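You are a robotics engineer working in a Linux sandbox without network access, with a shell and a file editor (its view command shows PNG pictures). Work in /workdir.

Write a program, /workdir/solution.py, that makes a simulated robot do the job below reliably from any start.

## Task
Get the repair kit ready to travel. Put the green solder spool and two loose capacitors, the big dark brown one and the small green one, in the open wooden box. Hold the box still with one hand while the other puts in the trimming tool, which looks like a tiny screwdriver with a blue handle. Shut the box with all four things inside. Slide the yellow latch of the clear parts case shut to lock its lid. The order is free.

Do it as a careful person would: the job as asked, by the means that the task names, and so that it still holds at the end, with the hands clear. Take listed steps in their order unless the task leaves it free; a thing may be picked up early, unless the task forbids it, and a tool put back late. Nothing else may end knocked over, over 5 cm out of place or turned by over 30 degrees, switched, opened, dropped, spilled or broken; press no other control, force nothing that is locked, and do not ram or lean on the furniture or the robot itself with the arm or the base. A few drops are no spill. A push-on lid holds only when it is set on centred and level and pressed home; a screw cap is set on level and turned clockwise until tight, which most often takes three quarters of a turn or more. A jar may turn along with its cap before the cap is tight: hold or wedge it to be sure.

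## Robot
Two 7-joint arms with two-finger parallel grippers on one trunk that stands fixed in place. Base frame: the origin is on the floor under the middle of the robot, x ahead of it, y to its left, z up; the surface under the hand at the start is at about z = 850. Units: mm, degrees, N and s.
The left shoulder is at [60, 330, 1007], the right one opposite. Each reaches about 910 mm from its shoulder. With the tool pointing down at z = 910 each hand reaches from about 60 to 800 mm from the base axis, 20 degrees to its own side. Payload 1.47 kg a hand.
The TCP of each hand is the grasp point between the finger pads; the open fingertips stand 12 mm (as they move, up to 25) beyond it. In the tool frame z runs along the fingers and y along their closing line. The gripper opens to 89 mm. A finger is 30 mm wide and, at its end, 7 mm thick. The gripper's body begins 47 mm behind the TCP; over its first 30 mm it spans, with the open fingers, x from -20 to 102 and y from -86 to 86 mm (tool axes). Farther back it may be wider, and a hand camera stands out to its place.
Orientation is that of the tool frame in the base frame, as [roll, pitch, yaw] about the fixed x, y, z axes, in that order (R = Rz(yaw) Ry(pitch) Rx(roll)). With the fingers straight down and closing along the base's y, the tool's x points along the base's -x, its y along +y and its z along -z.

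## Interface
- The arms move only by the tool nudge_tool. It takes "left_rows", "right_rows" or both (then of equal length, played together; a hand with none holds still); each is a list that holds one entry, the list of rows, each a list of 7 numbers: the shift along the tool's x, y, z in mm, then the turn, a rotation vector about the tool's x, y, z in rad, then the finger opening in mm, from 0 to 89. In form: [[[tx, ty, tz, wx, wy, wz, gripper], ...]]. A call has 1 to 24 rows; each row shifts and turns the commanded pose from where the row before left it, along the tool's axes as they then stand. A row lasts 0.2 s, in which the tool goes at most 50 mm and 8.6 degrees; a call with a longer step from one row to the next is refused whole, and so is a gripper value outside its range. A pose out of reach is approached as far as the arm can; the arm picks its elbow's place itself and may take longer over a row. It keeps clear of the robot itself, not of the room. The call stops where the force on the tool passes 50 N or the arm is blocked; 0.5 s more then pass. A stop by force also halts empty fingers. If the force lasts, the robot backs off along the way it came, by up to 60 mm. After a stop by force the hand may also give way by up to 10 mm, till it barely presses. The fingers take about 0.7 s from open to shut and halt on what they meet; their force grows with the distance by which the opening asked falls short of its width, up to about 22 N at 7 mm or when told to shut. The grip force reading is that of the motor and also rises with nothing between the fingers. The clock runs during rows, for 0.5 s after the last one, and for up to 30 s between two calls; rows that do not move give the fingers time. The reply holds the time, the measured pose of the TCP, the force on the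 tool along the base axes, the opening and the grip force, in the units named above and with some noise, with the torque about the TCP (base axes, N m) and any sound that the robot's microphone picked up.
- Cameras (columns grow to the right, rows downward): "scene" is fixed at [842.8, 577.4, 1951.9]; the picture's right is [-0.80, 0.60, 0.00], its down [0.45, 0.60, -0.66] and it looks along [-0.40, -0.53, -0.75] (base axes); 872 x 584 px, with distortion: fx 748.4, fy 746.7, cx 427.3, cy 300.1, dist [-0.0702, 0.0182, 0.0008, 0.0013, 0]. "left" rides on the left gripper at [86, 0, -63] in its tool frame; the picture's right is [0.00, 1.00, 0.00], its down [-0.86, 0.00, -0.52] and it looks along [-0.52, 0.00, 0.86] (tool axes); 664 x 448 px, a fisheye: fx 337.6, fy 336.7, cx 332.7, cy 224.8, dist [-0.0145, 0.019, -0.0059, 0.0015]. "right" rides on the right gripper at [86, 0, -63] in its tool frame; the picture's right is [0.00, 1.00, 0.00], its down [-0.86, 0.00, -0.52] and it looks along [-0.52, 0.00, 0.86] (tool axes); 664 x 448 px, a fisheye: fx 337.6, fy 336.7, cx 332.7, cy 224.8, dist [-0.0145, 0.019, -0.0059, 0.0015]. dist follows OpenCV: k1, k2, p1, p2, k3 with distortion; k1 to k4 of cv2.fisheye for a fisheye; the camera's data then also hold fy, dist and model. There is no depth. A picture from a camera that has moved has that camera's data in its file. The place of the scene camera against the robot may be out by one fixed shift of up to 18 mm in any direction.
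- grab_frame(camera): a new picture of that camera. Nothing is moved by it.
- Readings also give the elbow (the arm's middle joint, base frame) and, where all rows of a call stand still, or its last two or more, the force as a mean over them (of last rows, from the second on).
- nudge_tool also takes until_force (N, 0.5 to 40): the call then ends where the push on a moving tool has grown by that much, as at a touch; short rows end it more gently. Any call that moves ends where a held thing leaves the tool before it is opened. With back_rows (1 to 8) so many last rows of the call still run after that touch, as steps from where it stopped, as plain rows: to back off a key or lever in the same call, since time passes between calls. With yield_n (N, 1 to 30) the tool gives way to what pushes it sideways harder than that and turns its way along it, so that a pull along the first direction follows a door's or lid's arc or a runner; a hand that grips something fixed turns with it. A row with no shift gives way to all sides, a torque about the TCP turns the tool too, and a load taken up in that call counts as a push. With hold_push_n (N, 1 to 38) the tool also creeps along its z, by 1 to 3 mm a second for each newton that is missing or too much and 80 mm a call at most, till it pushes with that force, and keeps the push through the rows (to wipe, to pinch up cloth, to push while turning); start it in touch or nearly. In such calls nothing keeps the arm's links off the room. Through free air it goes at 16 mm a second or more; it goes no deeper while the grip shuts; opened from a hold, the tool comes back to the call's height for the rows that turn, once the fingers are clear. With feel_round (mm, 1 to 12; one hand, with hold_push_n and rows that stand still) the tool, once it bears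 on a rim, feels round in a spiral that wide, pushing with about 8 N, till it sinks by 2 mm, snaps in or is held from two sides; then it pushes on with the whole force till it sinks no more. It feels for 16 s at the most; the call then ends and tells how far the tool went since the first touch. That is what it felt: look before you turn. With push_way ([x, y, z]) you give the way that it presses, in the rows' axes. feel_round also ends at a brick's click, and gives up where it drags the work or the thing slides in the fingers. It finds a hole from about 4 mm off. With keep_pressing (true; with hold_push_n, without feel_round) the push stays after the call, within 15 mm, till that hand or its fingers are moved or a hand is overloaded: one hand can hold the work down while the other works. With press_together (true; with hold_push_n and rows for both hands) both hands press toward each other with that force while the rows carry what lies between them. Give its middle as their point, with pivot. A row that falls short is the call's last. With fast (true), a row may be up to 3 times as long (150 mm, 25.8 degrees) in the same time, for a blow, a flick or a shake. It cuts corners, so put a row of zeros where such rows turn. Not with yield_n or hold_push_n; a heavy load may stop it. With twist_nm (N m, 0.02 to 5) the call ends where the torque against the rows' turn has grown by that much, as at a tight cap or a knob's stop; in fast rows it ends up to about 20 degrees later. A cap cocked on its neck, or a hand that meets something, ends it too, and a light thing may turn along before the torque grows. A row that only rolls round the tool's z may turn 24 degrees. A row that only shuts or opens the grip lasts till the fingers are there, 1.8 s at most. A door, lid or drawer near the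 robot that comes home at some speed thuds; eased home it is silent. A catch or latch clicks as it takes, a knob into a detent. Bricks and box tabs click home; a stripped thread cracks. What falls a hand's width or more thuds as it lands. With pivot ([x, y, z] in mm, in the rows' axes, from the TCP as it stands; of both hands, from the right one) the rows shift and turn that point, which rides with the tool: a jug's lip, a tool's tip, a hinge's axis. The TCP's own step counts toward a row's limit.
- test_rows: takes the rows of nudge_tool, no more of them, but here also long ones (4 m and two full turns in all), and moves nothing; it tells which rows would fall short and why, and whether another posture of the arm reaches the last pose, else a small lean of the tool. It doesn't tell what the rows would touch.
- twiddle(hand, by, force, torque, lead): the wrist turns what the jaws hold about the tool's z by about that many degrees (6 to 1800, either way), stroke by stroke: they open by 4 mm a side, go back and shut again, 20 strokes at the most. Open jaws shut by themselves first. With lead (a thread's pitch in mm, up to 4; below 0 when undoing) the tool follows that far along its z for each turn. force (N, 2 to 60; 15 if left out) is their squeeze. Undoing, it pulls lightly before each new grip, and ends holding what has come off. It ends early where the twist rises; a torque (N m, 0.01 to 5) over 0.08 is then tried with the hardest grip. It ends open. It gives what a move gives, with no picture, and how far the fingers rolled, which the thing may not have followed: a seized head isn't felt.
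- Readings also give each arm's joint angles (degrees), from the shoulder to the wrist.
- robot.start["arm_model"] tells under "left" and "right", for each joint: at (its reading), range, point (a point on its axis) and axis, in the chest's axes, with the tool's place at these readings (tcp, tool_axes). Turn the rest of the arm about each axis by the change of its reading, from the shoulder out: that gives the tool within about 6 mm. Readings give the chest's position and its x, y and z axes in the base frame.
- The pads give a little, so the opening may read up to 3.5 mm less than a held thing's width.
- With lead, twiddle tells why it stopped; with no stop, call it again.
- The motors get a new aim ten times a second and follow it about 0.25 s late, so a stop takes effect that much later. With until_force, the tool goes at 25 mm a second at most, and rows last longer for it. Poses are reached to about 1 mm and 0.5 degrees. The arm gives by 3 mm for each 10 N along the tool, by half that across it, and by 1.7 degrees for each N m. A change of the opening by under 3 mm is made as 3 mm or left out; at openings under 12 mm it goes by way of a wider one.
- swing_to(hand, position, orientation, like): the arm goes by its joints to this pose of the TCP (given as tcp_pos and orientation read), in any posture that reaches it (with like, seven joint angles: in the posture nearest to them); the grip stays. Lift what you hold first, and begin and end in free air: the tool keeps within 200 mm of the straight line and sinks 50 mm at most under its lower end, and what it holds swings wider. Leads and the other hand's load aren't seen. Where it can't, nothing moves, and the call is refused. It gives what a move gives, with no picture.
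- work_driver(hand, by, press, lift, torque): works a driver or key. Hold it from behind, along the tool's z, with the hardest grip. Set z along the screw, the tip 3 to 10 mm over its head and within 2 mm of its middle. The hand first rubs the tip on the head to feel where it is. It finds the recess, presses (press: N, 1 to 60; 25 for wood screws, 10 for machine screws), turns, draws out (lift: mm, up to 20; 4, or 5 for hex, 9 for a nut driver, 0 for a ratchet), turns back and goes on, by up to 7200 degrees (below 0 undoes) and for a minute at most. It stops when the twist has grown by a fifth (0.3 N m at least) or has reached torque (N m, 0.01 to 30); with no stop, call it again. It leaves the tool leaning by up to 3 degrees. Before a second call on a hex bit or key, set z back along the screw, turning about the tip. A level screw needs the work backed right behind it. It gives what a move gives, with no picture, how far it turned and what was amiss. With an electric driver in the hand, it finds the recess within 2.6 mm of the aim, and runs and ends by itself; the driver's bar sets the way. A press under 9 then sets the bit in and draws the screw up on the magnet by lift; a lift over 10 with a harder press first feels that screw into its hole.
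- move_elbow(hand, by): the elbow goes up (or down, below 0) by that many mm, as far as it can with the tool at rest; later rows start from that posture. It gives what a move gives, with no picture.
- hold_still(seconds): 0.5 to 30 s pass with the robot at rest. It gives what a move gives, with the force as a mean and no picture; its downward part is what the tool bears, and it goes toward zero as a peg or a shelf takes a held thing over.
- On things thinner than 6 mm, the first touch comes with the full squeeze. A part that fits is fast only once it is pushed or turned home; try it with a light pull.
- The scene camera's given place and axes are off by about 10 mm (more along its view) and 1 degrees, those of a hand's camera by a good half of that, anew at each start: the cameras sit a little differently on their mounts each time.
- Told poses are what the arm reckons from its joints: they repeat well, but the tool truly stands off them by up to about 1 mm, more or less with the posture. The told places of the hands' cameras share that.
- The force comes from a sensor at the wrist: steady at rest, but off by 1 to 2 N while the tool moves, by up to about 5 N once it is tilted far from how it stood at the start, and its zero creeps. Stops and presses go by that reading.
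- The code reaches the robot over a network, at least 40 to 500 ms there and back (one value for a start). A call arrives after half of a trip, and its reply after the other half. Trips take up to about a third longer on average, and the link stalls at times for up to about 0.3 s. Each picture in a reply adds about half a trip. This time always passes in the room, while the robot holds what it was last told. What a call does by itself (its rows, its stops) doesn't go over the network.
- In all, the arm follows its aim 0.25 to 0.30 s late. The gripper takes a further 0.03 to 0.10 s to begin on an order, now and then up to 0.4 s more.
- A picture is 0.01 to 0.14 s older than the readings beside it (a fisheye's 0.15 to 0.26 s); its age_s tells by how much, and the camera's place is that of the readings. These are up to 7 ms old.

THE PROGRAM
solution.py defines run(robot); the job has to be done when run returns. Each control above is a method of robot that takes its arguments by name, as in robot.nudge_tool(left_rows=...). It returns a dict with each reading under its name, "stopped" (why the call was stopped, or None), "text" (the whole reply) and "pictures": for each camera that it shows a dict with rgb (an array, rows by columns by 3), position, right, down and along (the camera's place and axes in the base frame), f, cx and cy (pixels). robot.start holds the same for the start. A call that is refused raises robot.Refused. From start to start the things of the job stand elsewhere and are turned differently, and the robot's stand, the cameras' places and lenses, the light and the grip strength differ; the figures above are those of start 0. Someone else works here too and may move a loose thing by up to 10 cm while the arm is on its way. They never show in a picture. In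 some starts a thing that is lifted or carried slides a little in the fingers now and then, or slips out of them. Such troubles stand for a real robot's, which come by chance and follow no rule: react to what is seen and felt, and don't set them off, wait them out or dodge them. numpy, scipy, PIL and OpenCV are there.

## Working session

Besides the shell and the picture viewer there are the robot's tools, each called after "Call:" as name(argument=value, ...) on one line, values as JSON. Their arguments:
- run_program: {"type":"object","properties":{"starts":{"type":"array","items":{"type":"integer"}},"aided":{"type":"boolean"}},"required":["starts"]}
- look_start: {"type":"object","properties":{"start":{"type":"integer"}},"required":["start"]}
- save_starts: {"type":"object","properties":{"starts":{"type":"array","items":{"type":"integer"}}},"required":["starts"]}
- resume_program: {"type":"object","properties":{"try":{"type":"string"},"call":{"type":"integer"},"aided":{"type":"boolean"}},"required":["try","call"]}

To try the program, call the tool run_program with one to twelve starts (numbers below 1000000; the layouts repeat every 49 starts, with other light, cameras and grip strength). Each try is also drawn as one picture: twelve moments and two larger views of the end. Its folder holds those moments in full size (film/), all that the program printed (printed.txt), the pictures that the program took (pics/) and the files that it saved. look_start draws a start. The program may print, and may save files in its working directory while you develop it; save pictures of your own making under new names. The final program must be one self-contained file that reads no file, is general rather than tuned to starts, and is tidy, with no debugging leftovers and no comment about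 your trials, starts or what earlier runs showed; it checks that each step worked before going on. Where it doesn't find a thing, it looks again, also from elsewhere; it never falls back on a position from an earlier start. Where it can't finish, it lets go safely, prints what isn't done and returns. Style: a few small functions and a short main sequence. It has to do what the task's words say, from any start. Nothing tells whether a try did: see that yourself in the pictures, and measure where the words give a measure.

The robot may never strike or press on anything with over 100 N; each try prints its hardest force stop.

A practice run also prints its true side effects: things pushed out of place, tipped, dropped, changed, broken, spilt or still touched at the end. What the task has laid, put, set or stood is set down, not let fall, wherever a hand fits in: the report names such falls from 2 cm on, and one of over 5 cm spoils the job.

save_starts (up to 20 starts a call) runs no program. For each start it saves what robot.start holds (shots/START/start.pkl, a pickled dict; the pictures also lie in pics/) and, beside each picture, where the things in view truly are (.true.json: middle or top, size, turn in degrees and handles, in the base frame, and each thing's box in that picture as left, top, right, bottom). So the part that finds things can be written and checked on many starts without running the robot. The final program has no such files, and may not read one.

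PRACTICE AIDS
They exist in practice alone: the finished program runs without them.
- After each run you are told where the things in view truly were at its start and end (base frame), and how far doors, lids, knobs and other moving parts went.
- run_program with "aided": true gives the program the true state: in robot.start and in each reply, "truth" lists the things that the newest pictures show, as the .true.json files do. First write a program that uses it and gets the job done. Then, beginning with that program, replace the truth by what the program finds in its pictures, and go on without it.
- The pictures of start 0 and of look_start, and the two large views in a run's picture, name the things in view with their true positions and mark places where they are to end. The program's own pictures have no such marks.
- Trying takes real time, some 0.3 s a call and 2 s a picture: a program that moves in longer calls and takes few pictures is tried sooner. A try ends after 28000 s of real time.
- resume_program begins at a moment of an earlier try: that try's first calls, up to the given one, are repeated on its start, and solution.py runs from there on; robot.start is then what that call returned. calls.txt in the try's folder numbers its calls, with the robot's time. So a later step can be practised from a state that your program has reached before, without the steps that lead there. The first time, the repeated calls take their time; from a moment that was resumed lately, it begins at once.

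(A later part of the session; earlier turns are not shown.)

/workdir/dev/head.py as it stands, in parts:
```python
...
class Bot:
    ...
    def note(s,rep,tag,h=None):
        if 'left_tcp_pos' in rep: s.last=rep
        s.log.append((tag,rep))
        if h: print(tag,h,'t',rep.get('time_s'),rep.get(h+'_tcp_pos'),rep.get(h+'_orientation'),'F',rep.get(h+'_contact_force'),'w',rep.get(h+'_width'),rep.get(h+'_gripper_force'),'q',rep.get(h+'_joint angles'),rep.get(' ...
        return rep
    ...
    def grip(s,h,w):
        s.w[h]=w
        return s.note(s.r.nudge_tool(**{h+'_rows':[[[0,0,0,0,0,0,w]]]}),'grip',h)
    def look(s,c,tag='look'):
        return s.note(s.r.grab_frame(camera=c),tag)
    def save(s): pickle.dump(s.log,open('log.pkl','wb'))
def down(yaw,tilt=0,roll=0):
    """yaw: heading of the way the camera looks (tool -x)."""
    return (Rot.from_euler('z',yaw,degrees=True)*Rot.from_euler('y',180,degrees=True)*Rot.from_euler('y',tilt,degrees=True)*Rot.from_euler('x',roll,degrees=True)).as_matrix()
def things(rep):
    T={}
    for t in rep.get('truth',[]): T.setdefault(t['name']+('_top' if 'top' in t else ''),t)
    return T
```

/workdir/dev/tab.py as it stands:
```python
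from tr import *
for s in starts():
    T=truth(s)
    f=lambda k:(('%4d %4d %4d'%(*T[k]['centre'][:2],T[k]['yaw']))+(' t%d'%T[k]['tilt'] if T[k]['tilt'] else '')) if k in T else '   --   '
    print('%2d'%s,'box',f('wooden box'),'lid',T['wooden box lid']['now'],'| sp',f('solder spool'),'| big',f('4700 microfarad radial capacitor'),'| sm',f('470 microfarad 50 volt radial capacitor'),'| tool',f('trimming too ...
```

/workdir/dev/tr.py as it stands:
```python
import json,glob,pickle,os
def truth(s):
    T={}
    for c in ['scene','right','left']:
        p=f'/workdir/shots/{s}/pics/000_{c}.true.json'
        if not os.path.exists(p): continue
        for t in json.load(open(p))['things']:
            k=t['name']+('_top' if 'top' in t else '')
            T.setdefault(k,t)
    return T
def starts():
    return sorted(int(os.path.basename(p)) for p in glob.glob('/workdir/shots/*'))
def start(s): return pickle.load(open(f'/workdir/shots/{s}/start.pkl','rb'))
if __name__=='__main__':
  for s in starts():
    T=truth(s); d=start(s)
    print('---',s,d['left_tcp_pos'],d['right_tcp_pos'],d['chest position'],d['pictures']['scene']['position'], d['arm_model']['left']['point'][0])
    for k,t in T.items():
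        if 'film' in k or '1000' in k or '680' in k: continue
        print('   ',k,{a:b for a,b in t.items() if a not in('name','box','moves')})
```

Call:
run_program(starts=[0], aided=true)

```text
start 0: the program ran to its end; ended at 31 s after 24 calls; force stops 0; side effects: none; picture: runs/004_start0/film.png
truly, at the start (base frame, mm): solder spool middle [502.0, -281.0, 861.0], turned -26.0 degrees; wooden box top [327.0, 164.0, 860.0], turned 118.0 degrees; 4700 microfarad radial capacitor middle [347.0, -290.0, 859.0], turned -46.0 degrees; wooden box middle [327.0, 164.0, 873.0], turned 118.0 degrees; 470 microfarad 50 volt radial capacitor middle [385.0, -97.0, 856.0], turned 144.0 degrees; trimming tool middle [293.0, -282.0, 854.0], turned -109.0 degrees; wooden box lid middle [357.0, 108.0, 942.0], turned to 105.0 degrees (shut 0.0, open 105.0); case latch middle [674.0, -299.0, 907.0], slid to 0.0 (shut 12.0, open 0.0); empty label core middle [400.0, -410.0, 863.0], turned -90.0 degrees; film capacitor middle [586.0, -244.0, 854.0], turned -136.0 degrees; 1000 microfarad axial capacitor middle [573.0, -169.0, 857.0], turned -26.0 degrees; film capacitor middle [593.0, -277.0, 854.0], turned -3.0 degrees; 1000 microfarad axial capacitor middle [550.0, -134.0, 857.0], turned -14.0 degrees; 680 microfarad radial capacitor middle [551.0, -390.0, 856.0], turned -95.0 degrees; 1000 microfarad axial capacitor middle [592.0, -185.0, 860.0], turned 46.0 degrees; 680 microfarad radial capacitor middle [567.0, -382.0, 856.0], turned -82.0 degrees
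truly, at the end (base frame, mm): solder spool middle [502.0, -281.0, 861.0], turned -26.0 degrees; wooden box top [327.0, 164.0, 860.0], turned 118.0 degrees; 4700 microfarad radial capacitor middle [347.0, -290.0, 859.0], turned -46.0 degrees; wooden box middle [327.0, 164.0, 873.0], turned 118.0 degrees; 470 microfarad 50 volt radial capacitor middle [385.0, -97.0, 856.0], turned 144.0 degrees; trimming tool middle [293.0, -282.0, 854.0], turned -109.0 degrees; wooden box lid middle [357.0, 108.0, 942.0], turned to 105.0 degrees (shut 0.0, open 105.0); case latch middle [674.0, -299.0, 907.0], slid to 0.0 (shut 12.0, open 0.0); empty label core middle [400.0, -410.0, 863.0], turned -90.0 degrees; 680 microfarad radial capacitor middle [551.0, -390.0, 856.0], turned -95.0 degrees; 680 microfarad radial capacitor middle [567.0, -382.0, 856.0], turned -82.0 degrees; 680 microfarad radial capacitor middle [561.0, -397.0, 858.0], turned 98.0 degrees; film capacitor middle [586.0, -244.0, 854.0], turned -136.0 degrees; 680 microfarad radial capacitor middle [547.0, -411.0, 856.0], turned 121.0 degrees; film capacitor middle [593.0, -277.0, 854.0], turned -3.0 degrees; 680 microfarad radial capacitor middle [578.0, -379.0, 856.0], turned -134.0 degrees
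truly, parts that move: wooden box lid turns from 0 (shut) to 105 (open) degrees: 105 at the start, 105 to 105 on the way, 105 at the end; case latch slides from 12 (shut) to 0 (open) mm: 0 at the start, 0 to 0 on the way, 0 at the end
ntre': [357.0, 108.0, 942.0], 'handles': [[390.0, 110.0, 992.0]], 'moves': 'turns', 'axis': [0.88, 0.47, 0.0], 'pivot': [350.0, 122.0, 896.0], 'now': 105.0, 'shut_open': [0.0, 105.0]}, {'name': 'case latch', 'centre': [674.0, -299.0, 907.0], 'handles': [[676.0, -300.0, 909.0]], 'moves': 'slides', 'axis': [0.97, -0.25, 0.0], 'now': 0.0, 'shut_open': [12.0, 0.0]}, {'name': 'empty label core', 'centre': [400.0, -410.0, 863.0], 'size': [28.0, 27.0, 26.0], 'yaw': -90.0, 'tilt': 0, 'foot_top_z': [850.0, 876.0]}, {'name': '680 microfarad radial capacitor', 'centre': [551.0, -390.0, 856.0], 'size': [46.0, 12.0, 12.0], 'yaw': -95.0, 'tilt': 30, 'foot_top_z': [848.0, 864.0]}, {'name': '680 microfarad radial capacitor', 'centre': [567.0, -382.0, 856.0], 'size': [48.0, 12.0, 12.0], 'yaw': -82.0, 'tilt': 61, 'foot_top_z': [848.0, 864.0]}, {'name': '680 microfarad radial capacitor', 'centre': [561.0, -397.0, 858.0], 'size': [40.0, 12.0, 12.0], 'yaw': 98.0, 'tilt': 32, 'foot_top_z': [848.0, 868.0]}, {'name': 'film capacitor', 'centre': [586.0, -244.0, 854.0], 'size': [26.0, 22.0, 8.0], 'yaw': -136.0, 'tilt': 0, 'foot_top_z': [850.0, 857.0]}, {'name': '680 microfarad radial capacitor', 'centre': [547.0, -411.0, 856.0], 'size': [50.0, 12.0, 12.0], 'yaw': 121.0, 'tilt': 1, 'foot_top_z': [850.0, 862.0]}, {'name': 'film capacitor', 'centre': [593.0, -277.0, 854.0], 'size': [26.0, 22.0, 8.0], 'yaw': -3.0, 'tilt': 0, 'foot_top_z': [850.0, 857.0]}, {'name': '680 microfarad radial capacitor', 'centre': [578.0, -379.0, 856.0], 'size': [44.0, 12.0, 12.0], 'yaw': -134.0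, 'tilt': 2, 'foot_top_z': [850.0, 862.0]}], 'pictures': {}}
real 4.521816253662109
swing left t 30.8 [330.5, 200.2, 1100.1] [179.9, 0.1, 90.0] F [0.2, 0.3, 0.7] w 88.8 0.0 q [-62.5, -66.4, 41.0, 121.1, 40.8, 112.6, 65.0] None [] []
time_s: 30.8
left_tcp_pos: [330.5, 200.2, 1100.1]
left_orientation: [179.9, 0.1, 90.0]
left_contact_force: [0.2, 0.3, 0.7]
left_moment: [-0.03, 0.01, 0.01]
left_width: 88.8
left_gripper_force: 0.0
left_joint angles: [-62.5, -66.4, 41.0, 121.1, 40.8, 112.6, 65.0]
left_elbow: [-26.1, 90.0, 1161.1]
right_tcp_pos: [384.6, -297.4, 1100.5]
right_orientation: [179.9, 0.1, -179.9]
right_contact_force: [-0.3, -0.1, 0.1]
right_moment: [0.02, -0.04, 0.0]
right_width: 88.8
right_gripper_force: 0.1
right_joint angles: [110.5, -76.0, -41.3, 115.6, -50.2, 123.4, -115.2]
right_elbow: [189.1, -574.9, 1116.1]
chest position: [0.1, 0.0, 1007.1]
chest axes: [[1.0, 0.0, 0.0], [0.0, 1.0, 0.0], [0.0, 0.0, 1.0]]
```

```bash
cd /workdir/runs/004_start0; ls . pics; cut -c1-420 printed.txt | head -75; cat calls.txt | cut -c1-150 | head -5
```

```text
.:
calls.txt
film
film.png
log.pkl
pics
printed.txt
solution.py

pics:
000_left.json
000_left.png
000_right.json
000_right.png
000_scene.json
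000_scene.png
002_right.json
002_right.png
004_right.json
004_right.png
006_right.json
006_right.png
009_right.json
009_right.png
011_right.json
011_right.png
013_right.json
013_right.png
016_right.json
016_right.png
018_right.json
018_right.png
022_left.json
022_left.png
024_left.json
024_left.png
028_scene.json
028_scene.png
/workdir/runs/004_start0
['stopped', 'text', 'time_s', 'left_tcp_pos', 'left_orientation', 'left_contact_force', 'left_moment', 'left_width', 'left_gripper_force', 'left_joint angles', 'left_elbow', 'right_tcp_pos', 'right_orientation', 'right_contact_force', 'right_moment', 'right_width', 'right_gripper_force', 'right_joint angles', 'right_elbow', 'chest position', 'chest axes', 'truth', 'pictures', 'arm_model']
go right t 1.9 [599.8, -280.1, 990.0] [-180.0, -0.1, 165.6] F [0.2, -0.6, -0.3] w 88.8 0.1 q [124.6, -41.0, -96.7, 94.1, -41.1, 82.5, -133.4] None [] []
real 1.235177993774414
time_s: 1.9
left_tcp_pos: [377.1, 105.2, 1140.9]
left_orientation: [180.0, 0.0, 180.0]
left_contact_force: [0.2, 0.0, 0.0]
left_moment: [0.0, 0.03, -0.01]
left_width: 88.8
left_gripper_force: 0.1
left_joint angles: [55.1, -16.3, -16.0, 104.4, -4.4, 91.3, -140.4]
left_elbow: [51.9, 365.9, 1301.9]
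right_tcp_pos: [599.8, -280.1, 990.0]
right_orientation: [-180.0, -0.1, 165.6]
right_contact_force: [0.2, -0.6, -0.3]
right_moment: [0.08, 0.02, 0.01]
right_width: 88.8
right_gripper_force: 0.1
right_joint angles: [124.6, -41.0, -96.7, 94.1, -41.1, 82.5, -133.4]
right_elbow: [215.1, -463.0, 1223.9]
right joints allow a turn about the tool's z of: [330.0, -50.0]
chest position: [0.1, 0.0, 1007.1]
chest axes: [[1.0, 0.0001, 0.0], [-0.0001, 1.0, 0.0001], [0.0, -0.0001, 1.0]]
real 1.0568790435791016
taken ['stopped', 'text', 'taken', 'truth', 'pictures']
go right t 3.4 [680.2, -299.9, 950.6] [179.9, -0.1, 165.7] F [-0.3, 0.3, 0.3] w 88.8 0.1 q [141.3, -52.0, -109.1, 74.3, -48.2, 85.4, -138.4] None [] []
go right t 4.8 [660.0, -299.2, 949.9] [-179.9, 15.1, 165.3] F [0.0, 0.1, -0.1] w 88.8 0.0 q [125.0, -41.7, -103.1, 100.3, -54.8, 63.7, -128.6] None [] []
go right t 7.5 [659.8, -326.7, 956.1] [-177.5, 5.2, -145.8] F [-0.2, 0.2, 0.1] w 88.8 0.0 q [131.8, -86.9, -64.6, 86.8, -91.3, 110.5, -175.5] None [] []
go right t 9.6 [501.9, -280.7, 919.8] [-179.9, -0.2, 179.8] F [-0.2, 0.1, -0.3] w 88.8 0.0 q [118.5, -94.5, -63.2, 119.3, -80.2, 115.7, -120.8] None [] []
go right t 11.8 [347.1, -289.6, 919.8] [179.8, 0.1, 133.6] F [-0.1, 0.0, 0.0] w 49.9 0.1 q [98.8, -98.3, -56.3, 147.4, -65.1, 114.6, -64.4] None [] []
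go right t 15.8 [293.3, -282.2, 920.2] [179.9, 0.2, -108.6] F [0.0, 0.5, 0.1] w 40.1 0.1 q [100.6, -106.9, -50.4, 154.5, -60.0, 121.5, -173.8] None [] []
go right t 18.6 [385.6, -96.9, 918.9] [-179.8, -0.2, 179.9] F [-0.1, 0.1, 0.0] w 30.0 0.1 q [132.5, -75.7, -69.3, 129.2, -65.6, 96.4, -94.2] None [] []
go right t 20.9 [384.7, -298.2, 1100.6] [179.8, 0.1, -179.7] F [0.3, -0.4, 0.1] w 88.8 0.1 q [110.5, -76.1, -41.2, 115.5, -50.3, 123.6, -115.4] None [] []
go left t 23.2 [330.2, 160.4, 1039.2] [-179.9, 0.1, 118.0] F [0.2, 0.5, 0.0] w 88.8 0.0 q [98.2, -51.4, -44.3, 131.5, -33.0, 90.2, -175.3] None [] []
go left t 25.8 [329.9, 159.7, 1040.5] [179.8, 0.0, -180.0] F [0.1, 0.3, 0.3] w 88.8 0.0 q [84.1, -42.3, -37.2, 132.3, -24.3, 84.4, -122.6] None [] []
real 1.6595144271850586
{'stopped': None, 'text': "left hand would fall short: row 1, 2, 3 (row 1: the arm would meet the robot's body; short by 0.0 mm and 59.0 degrees; no clear posture reaches the last pose from here)", 'left hand would fall short': "row 1, 2, 3 (row 1: the arm would meet the robot's body; short by 0.0 mm and 59.0 degrees; no clear posture reaches the last pose from here)", 'truth': [{'name': 'solder spool', 'centre': [50
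real 4.521816253662109
swing left t 30.8 [330.5, 200.2, 1100.1] [179.9, 0.1, 90.0] F [0.2, 0.3, 0.7] w 88.8 0.0 q [-62.5, -66.4, 41.0, 121.1, 40.8, 112.6, 65.0] None [] []
time_s: 30.8
left_tcp_pos: [330.5, 200.2, 1100.1]
left_orientation: [179.9, 0.1, 90.0]
left_contact_force: [0.2, 0.3, 0.7]
left_moment: [-0.03, 0.01, 0.01]
left_width: 88.8
left_gripper_force: 0.0
left_joint angles: [-62.5, -66.4, 41.0, 121.1, 40.8, 112.6, 65.0]
left_elbow: [-26.1, 90.0, 1161.1]
right_tcp_pos: [384.6, -297.4, 1100.5]
right_orientation: [179.9, 0.1, -179.9]
right_contact_force: [-0.3, -0.1, 0.1]
right_moment: [0.02, -0.04, 0.0]
right_width: 88.8
right_gripper_force: 0.1
right_joint angles: [110.5, -76.0, -41.3, 115.6, -50.2, 123.4, -115.2]
right_elbow: [189.1, -574.9, 1116.1]
chest position: [0.1, 0.0, 1007.1]
chest axes: [[1.0, 0.0, 0.0], [0.0, 1.0, 0.0], [0.0, 0.0, 1.0]]
1 1.9 s nudge_tool
2 2.0 s grab_frame
3 3.4 s nudge_tool
4 3.6 s grab_frame
5 4.8 s nudge_tool
```

```bash
cd /workdir; cat > dev/mont.py <<'E'
import sys,cv2,numpy as np
def mont(ims,cols,out='/tmp/a.png',scale=1):
    h=max(i.shape[0] for i in ims); w=max(i.shape[1] for i in ims)
    ims=[cv2.copyMakeBorder(i,0,h-i.shape[0],0,w-i.shape[1],0) for i in ims]
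    while len(ims)%cols: ims.append(np.zeros_like(ims[0]))
    m=np.vstack([np.hstack(ims[i:i+cols]) for i in range(0,len(ims),cols)])
    if scale!=1: m=cv2.resize(m,None,fx=scale,fy=scale,interpolation=cv2.INTER_AREA if scale<1 else cv2.INTER_CUBIC)
    cv2.imwrite(out,m)
if __name__=='__main__':
    cols=int(sys.argv[1]); sc=float(sys.argv[2]); ims=[]
    for f in sys.argv[3:]:
        im=cv2.imread(f); cv2.putText(im,f.split('/')[-1][:-4],(5,20),0,0.6,(0,0,255),2); ims.append(im)
    mont(ims,cols,scale=sc)
E
cd runs/004_start0/pics; python3 /workdir/dev/mont.py 2 1 002_right.png 004_right.png 006_right.png 009_right.png 013_right.png 016_right.png 018_right.png 022_left.png
```

```text
(no output)
```

View /tmp/a.png

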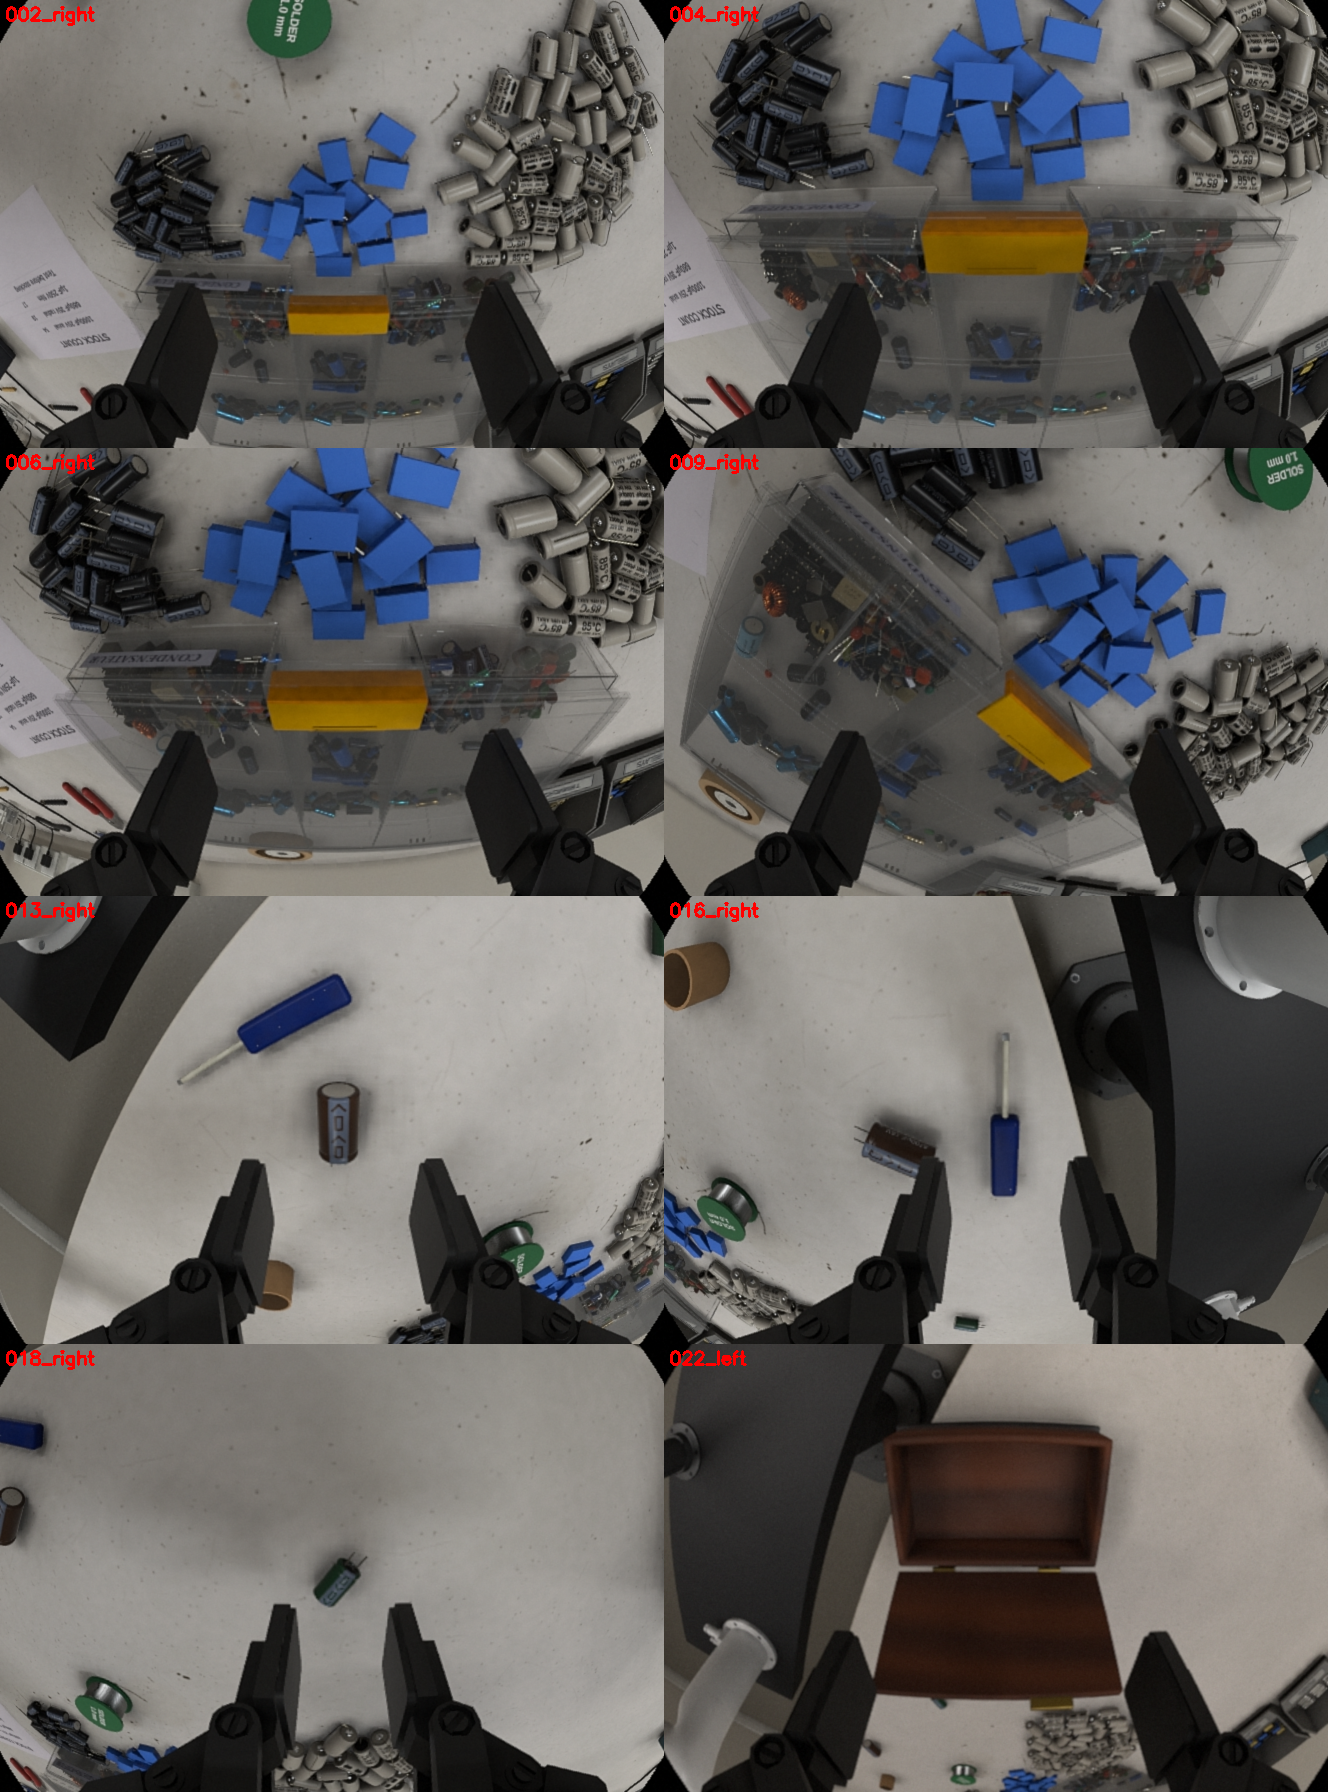

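```bash
cd /workdir; cat > dev/cam.py <<'E'
import numpy as np, cv2, pickle
from scipy.spatial.transform import Rotation as Rot
from scipy.optimize import least_squares
def frame(p,fix=np.zeros(6)):
    R=np.array([p['right'],p['down'],p['along']]).T
    u,_,vt=np.linalg.svd(R); R=u@vt
    return p['position']+R@fix[:3], R@Rot.from_rotvec(fix[3:]).as_matrix()
def proj(p,X,fix=np.zeros(6)):
    c,R=frame(p,fix); Y=(np.asarray(X,float)-c)@R
    r=np.hypot(Y[...,0],Y[...,1])+1e-9; k=p['dist']
    if p['model']=='fisheye':
        th=np.arctan2(r,Y[...,2]); t2=th*th
        d=th*(1+t2*(k[0]+t2*(k[1]+t2*(k[2]+t2*k[3]))))/r
        return np.stack([p['cx']+p['f']*d*Y[...,0],p['cy']+p['fy']*d*Y[...,1]],-1)
    x,y=Y[...,0]/Y[...,2],Y[...,1]/Y[...,2]; r2=x*x+y*y; g=1+r2*(k[0]+r2*(k[1]+r2*k[4]))
    return np.stack([p['cx']+p['f']*(x*g+2*k[2]*x*y+k[3]*(r2+2*x*x)),p['cy']+p['fy']*(y*g+k[2]*(r2+2*y*y)+2*k[3]*x*y)],-1)
def local_rays(p,uv):
    uv=np.asarray(uv,float); x=(uv[...,0]-p['cx'])/p['f']; y=(uv[...,1]-p['cy'])/p['fy']; d=np.hypot(x,y)+1e-12; th=d.copy(); k=p['dist']
    for _ in range(8):
        t2=th*th; th=d/(1+t2*(k[0]+t2*(k[1]+t2*(k[2]+t2*k[3]))))
    return np.stack([np.sin(th)*x/d,np.sin(th)*y/d,np.cos(th)],-1)
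def onplane(p,uv,z,fix=np.zeros(6)):
    c,R=frame(p,fix); d=local_rays(p,uv)@R.T
    return c+d*((z-c[2])/d[...,2])[...,None]
def pics(run,cam=None):
    out=[];last=None
    for tag,rep in pickle.load(open(f'/workdir/runs/{run}/log.pkl','rb')):
        if 'left_tcp_pos' in rep: last=rep
        for c,p in rep.get('pictures',{}).items():
            if cam in (None,c): p=dict(p); p['last']=last; p['cam']=c; p['tag']=tag; p['truth']=rep.get('truth'); out.append(p)
    return out
E
cd dev; python3 - <<'E'
from cam import *
for h in ['right','left']:
  for p in pics('004_start0',h):
    l=p['last']; R=Rot.from_euler('xyz',l[h+'_orientation'],degrees=True).as_matrix(); c,C=frame(p)
    print(h,np.round(R.T@(c-l[h+'_tcp_pos']),2), np.round(R.T@C[:,2],4),np.round(R.T@C[:,0],4),p['age_s'])
E
```

```text
right [ 86.85   1.27 -62.95] [-0.5174  0.0015  0.8557] [ 2.e-03  1.e+00 -6.e-04] 0.216
right [ 86.31   1.04 -61.75] [-0.5162 -0.0015  0.8565] [1.0e-04 1.0e+00 1.8e-03] 0.217
right [ 86.23   0.53 -62.83] [-5.156e-01  1.000e-04  8.568e-01] [-8.e-04  1.e+00 -6.e-04] 0.218
right [ 85.43   1.03 -63.01] [-5.160e-01 -4.000e-04  8.566e-01] [-1.e-04  1.e+00  3.e-04] 0.204
right [ 86.12   0.79 -63.2 ] [-5.153e-01  5.000e-04  8.570e-01] [1.3e-03 1.0e+00 3.0e-04] 0.221
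right [ 87.26   0.7  -63.05] [-0.5152 -0.0013  0.8571] [0.0027 1.     0.0032] 0.221
right [ 84.85   0.81 -62.9 ] [-5.162e-01  4.000e-04  8.564e-01] [-6.e-04  1.e+00 -8.e-04] 0.205
right [ 85.82   0.83 -63.  ] [-0.517   0.0012  0.856 ] [-6.0e-04  1.0e+00 -1.8e-03] 0.194
left [ 85.71  -0.69 -63.45] [-5.165e-01  7.000e-04  8.563e-01] [1.6e-03 1.0e+00 2.0e-04] 0.218
left [ 86.9   -0.68 -63.3 ] [-0.5158  0.0014  0.8567] [3.e-03 1.e+00 2.e-04] 0.217
```

```bash
cd /workdir; cat > dev/kin.py <<'E'
import numpy as np
from scipy.spatial.transform import Rotation as Rot
class Arm:
    def __init__(s,start,h):
        m=start['arm_model'][h]; o=np.array(start['chest position'])
        s.at=np.radians(m['at']); s.lo,s.hi=np.radians(m['range']).T
        s.point=np.array(m['point'])+o; s.axis=np.array(m['axis'],float); s.axis/=np.linalg.norm(s.axis,axis=1)[:,None]
        s.tcp=np.array(m['tcp'])+o; s.R=Rot.from_matrix(np.array(m['tool_axes']).T).as_matrix()
    def fk(s,q):
        q=np.atleast_2d(q); n=len(q); R=np.tile(np.eye(3),(n,1,1)); t=np.zeros((n,3)); P=[];A=[]
        for j in range(7):
            P.append(R@s.point[j]+t); A.append(R@s.axis[j])
            T=Rot.from_rotvec((q[:,j]-s.at[j])[:,None]*s.axis[j]).as_matrix()
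            R=R@T; t=P[-1]-R@s.point[j]
        return R@s.tcp+t,R@s.R,np.stack(P,1),np.stack(A,1)
E
cd dev; python3 - <<'E'
from kin import *; from tr import *; import pickle
np.set_printoptions(precision=2,suppress=True,linewidth=150)
for s in [0,3,14]:
  for h in ['left','right']:
    a=Arm(start(s),h); p,R,P,A=a.fk(np.zeros(7)); print(s,h,p,R[0].T.ravel()); 
    if s==0: print(np.hstack([P[0],A[0]]))
st=start(0)
for tag,rep in pickle.load(open('/workdir/runs/004_start0/log.pkl','rb')):
    if 'left_tcp_pos' in rep:
        for h in ['right']:
            p,R,P,A=Arm(st,h).fk(np.radians(rep[h+'_joint angles'])); print(p[0]-rep[h+'_tcp_pos'],P[0,3]-rep[h+'_elbow'])
E
```

```text
0 left [[ -40.93  330.08 1889.49]] [-1.  0. -0. -0. -1. -0. -0. -0.  1.]
[[  60.1   330.   1007.1     0.      0.     -1.  ]
 [  60.1   330.   1007.1    -0.      1.      0.  ]
 [  60.09  329.97 1300.14    0.     -0.     -1.  ]
 [ 112.59  330.04 1300.14   -0.      1.     -0.  ]
 [  35.08  330.05 1642.68    0.     -0.     -1.  ]
 [  35.08  330.05 1642.68   -0.      1.      0.  ]
 [ -40.9   330.01 1739.69    0.      0.     -1.  ]]
0 right [[ -41.14 -329.91 1889.33]] [-1. -0. -0.  0. -1.  0. -0.  0.  1.]
[[  60.1  -330.   1007.1     0.      0.      1.  ]
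 [  60.1  -330.   1007.1    -0.      1.      0.  ]
 [  60.05 -330.03 1300.13   -0.      0.      1.  ]
 [ 112.56 -329.97 1300.07   -0.      1.     -0.  ]
 [  35.02 -329.99 1642.5     0.     -0.      1.  ]
 [  35.02 -329.99 1642.5    -0.      1.      0.  ]
 [ -41.09 -329.98 1739.53   -0.      0.      1.  ]]
3 left [[ -41.13  330.21 1889.37]] [-1.  0. -0. -0. -1. -0. -0. -0.  1.]
3 right [[ -41.07 -329.8  1889.56]] [-1.  0. -0. -0. -1.  0. -0.  0.  1.]
14 left [[ -40.99  330.13 1889.06]] [-1.  0. -0. -0. -1.  0. -0.  0.  1.]
14 right [[ -41.03 -329.95 1889.01]] [-1. -0.  0.  0. -1.  0.  0.  0.  1.]
[0.21 0.37 0.69] [-0.27  0.64  0.29]
[ 0.21 -0.81 -0.21] [-0.41 -0.17  0.03]
[0.33 0.11 0.49] [0.22 0.45 0.03]
[ 0.16 -0.62  0.26] [-0.35 -0.54  0.64]
[ 0.04 -0.08 -0.06] [ 0.66  0.07 -0.28]
[-0.11  0.14 -0.13] [ 0.18 -0.06  0.54]
[-0.17  0.06 -0.12] [ 0.03  0.35 -0.04]
[0.2  0.16 0.63] [-0.17  0.28  0.46]
[ 0.03 -0.34  0.13] [-0.33 -0.47 -0.27]
[ 0.29  0.01 -0.22] [-0.33 -0.29  0.15]
[-0.1   0.2  -0.22] [-0.33 -0.29  0.15]
[-0.1   0.1  -0.22] [-0.33 -0.29  0.15]
```

Call:
save_starts(starts=[50,99,148])

```text
shots/50: start.pkl, pics/000_scene.true.json, pics/000_right.true.json, pics/000_left.true.json
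shots/99: start.pkl, pics/000_scene.true.json, pics/000_right.true.json, pics/000_left.true.json
shots/148: start.pkl, pics/000_scene.true.json, pics/000_right.true.json, pics/000_left.true.json
```

```bash
cd /workdir/dev; python3 tab.py | tail -3; python3 - <<'E'
from tr import *
for s in [1,50,99,148]:
    d=start(s); print(s,d['left_tcp_pos'],d['right_tcp_pos'],d['pictures']['scene']['position'])
E
```

```text
50 box  306   64  -48 t180 lid -0.0 | sp  385   33 -108 | big  311  -85   22 | sm  233   26  -49 | tool  462 -188  -35 | latch [624.0, -199.0, 907.0] 0.0 []
99 box  306   64  -48 t180 lid -0.0 | sp  385   33 -108 | big  311  -85   22 | sm  233   26  -49 | tool  462 -188  -35 | latch [624.0, -199.0, 907.0] 0.0 ['empty label core']
148 box  306   64  -48 t180 lid -0.0 | sp  385   33 -108 | big  311  -85   22 | sm  233   26  -49 | tool  462 -188  -35 | latch [624.0, -199.0, 907.0] 0.0 []
1 [351.3, 172.9, 1164.8] [382.4, -83.4, 1173.3] [ 938.7 -601.1 1813.3]
50 [354.9, 165.4, 1165.7] [382.6, -83.2, 1152.8] [ 729.7 -423.9 1592.5]
99 [336.8, 199.6, 1167.7] [366.8, -138.0, 1151.9] [ -67.1  399.6 1619.3]
148 [347.3, 181.1, 1203.0] [372.1, -121.4, 1125.3] [ 784.3 -453.9 1522. ]
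```

```bash
cd /workdir; cat >> dev/kin.py <<'E'
    def ik(s,p,R,q=None,its=40):
        p=np.atleast_2d(p).astype(float); R=R.reshape(-1,3,3); n=len(p)
        side=-np.sign(s.point[0,1])
        if q is None:
            w=p-247*R[:,:,2]-s.point[0]; az=np.arctan2(w[:,1],w[:,0])
            spin=np.arctan2(R[:,1,0],R[:,0,0])
            q=np.tile(np.radians([0,0,0,105,0,75,0.]),(n,1)); q[:,0]=side*az
            q[:,6]=np.clip((side*(az-spin)+np.pi)%(2*np.pi)-np.pi,-2.9,2.9)
        q=np.array(np.broadcast_to(q,(n,7)),float)
        for i in range(its):
            t,T,P,A=s.fk(q)
            e=np.hstack([(p-t)/300,Rot.from_matrix(R@T.transpose(0,2,1)).as_rotvec()])
            J=np.concatenate([np.cross(A,t[:,None]-P)/300,A],2).transpose(0,2,1)
            Ji=J.transpose(0,2,1)@np.linalg.inv(J@J.transpose(0,2,1)+1e-3*np.eye(6))
            pull=np.clip(q,s.lo+.25,s.hi-.25)-q; pull[:,2]-=0.15*q[:,2]
            if i>its-8: pull*=0
            dq=pull+(Ji@(e-(J@pull[...,None])[...,0])[...,None])[...,0]
            q=np.clip(q+dq/np.maximum(1,np.abs(dq).max(1,keepdims=True)/.4),s.lo+.05,s.hi-.05)
        return q,np.abs(e).max(1)<0.004
E
cat dev/head.py dev/kin.py > dev/base.py; cat >> dev/base.py <<'E'
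def swing(b,h,p,R,tag='swing'):
    q,ok=Arm(b.r.start,h).ik(p,R)
    try:
        return b.note(b.r.swing_to(hand=h,position=[float(v) for v in p],orientation=Rot.from_matrix(R).as_euler('xyz',degrees=True).tolist(),like=np.degrees(q[0]).tolist()),tag+str(np.degrees(q[0]).round())+str(ok),h)
    except b.r.Refused as e: print('refused',e)
E
cat dev/base.py > solution.py; cat >> solution.py <<'E'
def run(robot):
    b=Bot(robot); T=things(robot.start)
    swing(b,'left',[450,200,1100],down(90))
    swing(b,'right',[450,-50,1200],down(90,59)); b.look('right')
    swing(b,'left',[450,200,1100],down(180)); b.look('right')
    b.grip('left',10); b.look('right')
    swing(b,'left',[450,130,1200],down(180)); b.look('right')
    swing(b,'left',[450,130,1200],down(-90)); b.look('right')
    b.grip('left',45); b.look('right')
    b.grip('left',89)
    swing(b,'right',[450,-250,1100],down(-90))
    c=np.array([327,164,850.]); yaw=118
    B=Rot.from_euler('z',yaw,degrees=True).as_matrix()
    swing(b,'left',c+B@[60,0,170],down(yaw+180,10)); b.look('left')
    swing(b,'left',c+B@[0,-150,130],down(yaw+90,25)); b.look('left')
    swing(b,'left',c+B@[-20,-130,190],down(yaw+90,10)); b.look('left')
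    swing(b,'left',c+B@[0,0,220],down(yaw+90,0)); b.look('left')
    swing(b,'left',[400,300,1150],down(180,0))
    swing(b,'right',c+B@[-190,0,150],down(yaw,30)); b.look('right')
    b.save()
E
cd dev; python3 - <<'E'
from base import *
print(down(90,59)[:,2], down(0,20)[:,2], down(0,0,20)[:,2])
E
```

```text
[-1.11022302e-16 -8.57167301e-01 -5.15038075e-01] [-0.34202014  0.         -0.93969262] [ 1.15079156e-16 -3.42020143e-01 -9.39692621e-01]
```

```bash
cd /workdir; sed -i 's/down(90,59)/down(90,-59)/; s/down(yaw+90,25)/down(yaw+90,-20)/; s/down(yaw+90,10)/down(yaw+90,-10)/; s/down(yaw,30)/down(yaw,-20)/; s/\[450,-50,1200\]/[450,-60,1150]/' solution.py
```

```text
(no output)
```

Call:
run_program(starts=[0])

```text
start 0: the program ran to its end; ended at 39 s after 26 calls; force stops 0; side effects: none; picture: runs/006_start0/film.png
truly, at the start (base frame, mm): solder spool middle [502.0, -281.0, 861.0], turned -26.0 degrees; wooden box top [327.0, 164.0, 860.0], turned 118.0 degrees; 4700 microfarad radial capacitor middle [347.0, -290.0, 859.0], turned -46.0 degrees; wooden box middle [327.0, 164.0, 873.0], turned 118.0 degrees; 470 microfarad 50 volt radial capacitor middle [385.0, -97.0, 856.0], turned 144.0 degrees; trimming tool middle [293.0, -282.0, 854.0], turned -109.0 degrees; wooden box lid middle [357.0, 108.0, 942.0], turned to 105.0 degrees (shut 0.0, open 105.0); case latch middle [674.0, -299.0, 907.0], slid to 0.0 (shut 12.0, open 0.0); empty label core middle [400.0, -410.0, 863.0], turned -90.0 degrees; film capacitor middle [586.0, -244.0, 854.0], turned -136.0 degrees; 1000 microfarad axial capacitor middle [573.0, -169.0, 857.0], turned -26.0 degrees; film capacitor middle [593.0, -277.0, 854.0], turned -3.0 degrees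; 1000 microfarad axial capacitor middle [550.0, -134.0, 857.0], turned -14.0 degrees; 680 microfarad radial capacitor middle [551.0, -390.0, 856.0], turned -95.0 degrees; 1000 microfarad axial capacitor middle [592.0, -185.0, 860.0], turned 46.0 degrees; 680 microfarad radial capacitor middle [567.0, -382.0, 856.0], turned -82.0 degrees
truly, at the end (base frame, mm): solder spool middle [502.0, -281.0, 861.0], turned -26.0 degrees; wooden box top [327.0, 164.0, 860.0], turned 118.0 degrees; 4700 microfarad radial capacitor middle [347.0, -290.0, 859.0], turned -46.0 degrees; wooden box middle [327.0, 164.0, 873.0], turned 118.0 degrees; 470 microfarad 50 volt radial capacitor middle [385.0, -97.0, 856.0], turned 144.0 degrees; trimming tool middle [293.0, -282.0, 854.0], turned -109.0 degrees; wooden box lid middle [357.0, 108.0, 942.0], turned to 105.0 degrees (shut 0.0, open 105.0); case latch middle [674.0, -299.0, 907.0], slid to 0.0 (shut 12.0, open 0.0); 1000 microfarad axial capacitor middle [528.0, -65.0, 862.0], turned 22.0 degrees; 1000 microfarad axial capacitor middle [525.0, -98.0, 857.0], turned -27.0 degrees; 1000 microfarad axial capacitor middle [539.0, -78.0, 857.0], turned -160.0 degrees; 1000 microfarad axial capacitor middle [560.0, -47.0, 858.0], turned 33.0 degrees; 1000 microfarad axial capacitor middle [571.0, -61.0, 857.0], turned 30.0 degrees; 1000 microfarad axial capacitor middle [561.0, -88.0, 857.0], turned 44.0 degrees; 1000 microfarad axial capacitor middle [548.0, -114.0, 858.0], turned -14.0 degrees; 1000 microfarad axial capacitor middle [592.0, -24.0, 860.0], turned 29.0 degrees
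truly, parts that move: wooden box lid turns from 0 (shut) to 105 (open) degrees: 105 at the start, 105 to 105 on the way, 105 at the end; case latch slides from 12 (shut) to 0 (open) mm: 0 at the start, 0 to 0 on the way, 0 at the end; tester switch slides from 0 (shut) to 14 (open) mm: 0 at the start, 0 to 0 on the way, 0 at the end; tester start key slides from 0 (shut) to 2 (open) mm: -0 at the start, -0 to -0 on the way, -0 at the end
2.  72.  82.][ True] right t 7.5 [450.1, -60.6, 1149.6] [-179.8, 59.1, -89.8] F [-0.4, 0.3, -0.3] w 88.8 0.1 q [12.3, -15.8, -0.8, 121.5, 61.7, 72.3, 81.9] None [] []
swing[ 18. -13.   0. 109.  -0.  84.  18.][ True] left t 10.4 [449.4, 199.8, 1099.7] [-180.0, 0.0, 0.1] F [0.0, 0.0, 0.2] w 88.8 0.0 q [14.7, -12.8, 3.3, 108.7, 0.8, 84.2, 17.9] None [] []
grip left t 12.2 [449.5, 199.9, 1099.8] [-180.0, 0.0, 0.0] F [-0.1, 0.1, 0.1] w 8.9 0.1 q [14.7, -12.9, 3.3, 108.7, 0.8, 84.2, 17.8] None [] []
swing[ 27.  -2.   0.  80.  -0. 102.  27.][ True] left t 13.9 [449.7, 129.9, 1199.8] [-180.0, 0.0, 0.0] F [-0.2, 0.2, 0.0] w 8.9 0.0 q [18.1, -2.0, 8.8, 80.3, 0.3, 101.6, 26.9] None [] []
swing[ 27.  -2.   0.  80.  -0. 102. 117.][ True] left t 16.9 [449.8, 130.2, 1199.8] [179.9, 0.0, 90.0] F [0.2, 0.2, 0.0] w 9.1 0.1 q [16.4, -2.1, 10.4, 80.4, 0.4, 101.5, 116.9] None [] []
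grip left t 18.5 [449.8, 130.2, 1199.8] [179.9, 0.0, 89.9] F [0.0, 0.3, 0.0] w 45.1 0.1 q [16.4, -2.1, 10.4, 80.4, 0.4, 101.5, 116.8] None [] []
grip left t 20.1 [449.8, 130.2, 1199.8] [179.9, 0.0, 89.9] F [0.0, 0.1, 0.1] w 88.8 0.2 q [16.4, -2.1, 10.4, 80.4, 0.4, 101.5, 116.8] None [] []
swing[ 12. -15.  -0. 111.  -0.  84. -78.][ True] right t 24.1 [449.8, -249.6, 1100.3] [180.0, 0.2, 90.1] F [-0.1, 0.0, 0.0] w 88.8 0.0 q [13.1, -15.2, -1.1, 110.8, -0.5, 84.4, -78.1] None [] []
swing[ 30. -35.   0. 138.  -5.  85. 149.][ True] left t 26.2 [298.4, 216.9, 1019.3] [-179.8, -9.9, 117.8] F [0.2, 0.3, -0.2] w 88.8 0.0 q [30.9, -35.3, -0.7, 138.5, -5.5, 85.4, 149.1] None [] []
swing[  7.   1.   0. 112.  11.  83.  32.][ True] left t 29.6 [459.3, 234.5, 979.9] [180.0, 19.9, 28.2] F [-0.1, 1.1, -0.4] w 88.8 0.1 q [11.0, 1.3, -4.1, 112.1, 11.4, 83.3, 32.1] None [] []
swing[ 14.  -7.   0. 112.   7.  83.  40.][ True] left t 31.0 [451.2, 206.8, 1040.5] [-179.9, 9.9, 28.0] F [0.0, 0.5, 0.0] w 88.8 0.1 q [14.0, -7.3, -0.3, 111.8, 6.5, 83.1, 40.5] None [] []
swing[ 32. -32.   0. 129.  -0.  83.  60.][ True] left t 32.7 [326.5, 163.7, 1070.2] [179.8, -0.1, 28.0] F [0.2, 0.0, 0.1] w 88.8 0.1 q [30.2, -32.4, 1.3, 129.6, 0.7, 82.5, 59.2] None [] []
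swing[  5. -24.   0. 110.   0.  94.   5.][ True] left t 35.0 [400.2, 300.3, 1150.1] [179.9, 0.2, 0.2] F [0.0, 0.2, 0.0] w 88.8 0.0 q [4.9, -23.8, -0.1, 109.8, 0.1, 94.1, 5.1] None [] []
swing[ 34.  -1.   0. 114.  22.  66.  87.][ True] right t 39.1 [416.1, -3.8, 999.9] [-180.0, 19.9, -61.7] F [-0.1, 0.3, -0.4] w 88.8 0.0 q [23.0, -0.6, 10.9, 114.3, 22.0, 65.9, 86.6] None [] []
```

```bash
cd /workdir/dev; cat >> cam.py <<'E'
def feats(p):
    g=cv2.cvtColor(p['rgb'],cv2.COLOR_RGB2GRAY)
    m=np.full(g.shape,255,np.uint8); m[250:,:]=0
    m[250:330,:130]=255; m[250:330,540:]=255
    k,d=cv2.SIFT_create(contrastThreshold=0.01,enable_precise_upscale=True).detectAndCompute(g,m)
    return np.array([a.pt for a in k]),d
def calib(P,verbose=False):
    F=[feats(p) for p in P]; M=[]
    for i in range(len(P)):
        for j in range(i):
            m=[(a.queryIdx,a.trainIdx) for a,b in cv2.BFMatcher().knnMatch(F[i][1],F[j][1],k=2) if a.distance<0.75*b.distance]
            if len(m)<5: continue
            m=np.array(m); a,b=F[i][0][m[:,0]],F[j][0][m[:,1]]
            ok=np.linalg.norm(onplane(P[i],a,860)-onplane(P[j],b,860),axis=1)<45
            if ok.sum()>4: M.append((i,j,local_rays(P[i],a[ok]),local_rays(P[j],b[ok])))
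    def res(x):
        C=[frame(p,x*[1,1,1,.01,.01,.01]) for p in P]; r=[]
        for i,j,a,b in M:
            u,v=a@C[i][1].T,b@C[j][1].T; n=np.cross(u,v); t=C[j][0]-C[i][0]
            r.append(n@t/np.sqrt((np.cross(t,u)**2).sum(1)+(np.cross(t,v)**2).sum(1))*337)
        return np.concatenate(r+[x/[6,6,6,1,1,1]])
    x=np.zeros(6)
    for fs in (3,1,.5): x=least_squares(res,x,loss='cauchy',f_scale=fs).x
    if verbose: r=res(x); print('n',len(r),'inl',(abs(r)<1).sum(),'med',np.median(abs(r)),x)
    return x*[1,1,1,.01,.01,.01]
E
python3 - <<'E'
from cam import *; from tr import *
np.set_printoptions(precision=2,suppress=True,linewidth=150)
R=pics('004_start0','right')+[start(0)['pictures']['right']]+pics('006_start0','right')[-1:]
fr=calib(R,True); calib(R[:4]+R[-2:],True); calib(R[4:],True)
L=pics('004_start0','left')+[start(0)['pictures']['left']]+pics('006_start0','left')
fl=calib(L,True)
pickle.dump({'right':fr,'left':fl},open('fix0.pkl','wb'))
for p,f in [(p,fr) for p in R]+[(p,fl) for p in L]:
    hsv=cv2.cvtColor(p['rgb'],cv2.COLOR_RGB2HSV)
    a=np.linspace(0,6.28,40); X=np.stack([502+22*np.cos(a),-281+22*np.sin(a),872+0*a],1)
    g=np.mgrid[460:545:.5,-325:-240:.5].transpose(1,2,0); G=np.dstack([g,np.full(g.shape[:2],872.)])
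    uv=proj(p,G,f).astype(np.float32); im=cv2.remap(p['rgb'],uv[...,0],uv[...,1],1)
    cv2.circle(im,(88,84),44,(255,0,0),1); p['o']=im[...,::-1]
from mont import mont
mont([p['o'] for p in R+L],6)
E
```

```text
n 523 inl 273 med 0.8919432367877014 [-1.47 10.14 -1.11  1.49 -1.09  0.13]
n 463 inl 285 med 0.6727121578182659 [-2.08  7.85  0.04  1.22 -0.39  2.86]
n 45 inl 23 med 0.9753663152841482 [-3.34 -0.53  6.15 -0.31 -0.38  0.02]
n 194 inl 112 med 0.8192829171373233 [-1.19 -1.23 10.55 -0.24 -0.03 -0.09]
```

View /tmp/a.png

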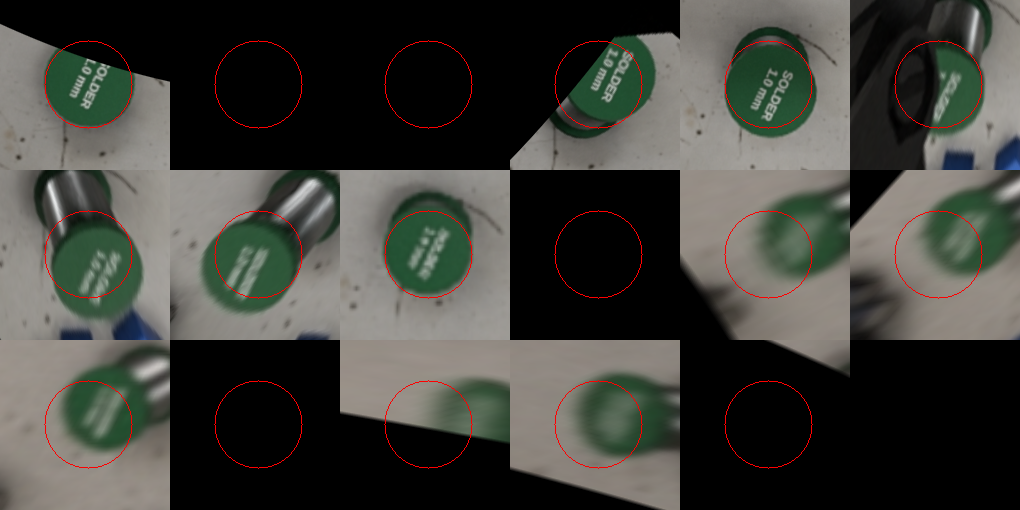

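```bash
cd /workdir/dev; python3 - <<'E'
from cam import *; from tr import *; from mont import mont
P=pics('006_start0','right')
def g(im): return (255*(im/255.)**0.6).astype(np.uint8)[...,::-1]
mont([g(p['rgb'])[:400,130:530] for p in P[:6]],3,'/tmp/a.png',1.25)
L=pics('006_start0','left')
ims=[g(p['rgb']) for p in L+P[-1:]]+[cv2.resize(g(L[2]['rgb'])[270:,40:290],None,fx=2.5,fy=2.5,interpolation=cv2.INTER_CUBIC)]
mont(ims,2,'/tmp/b.png')
E
```

```text
(no output)
```

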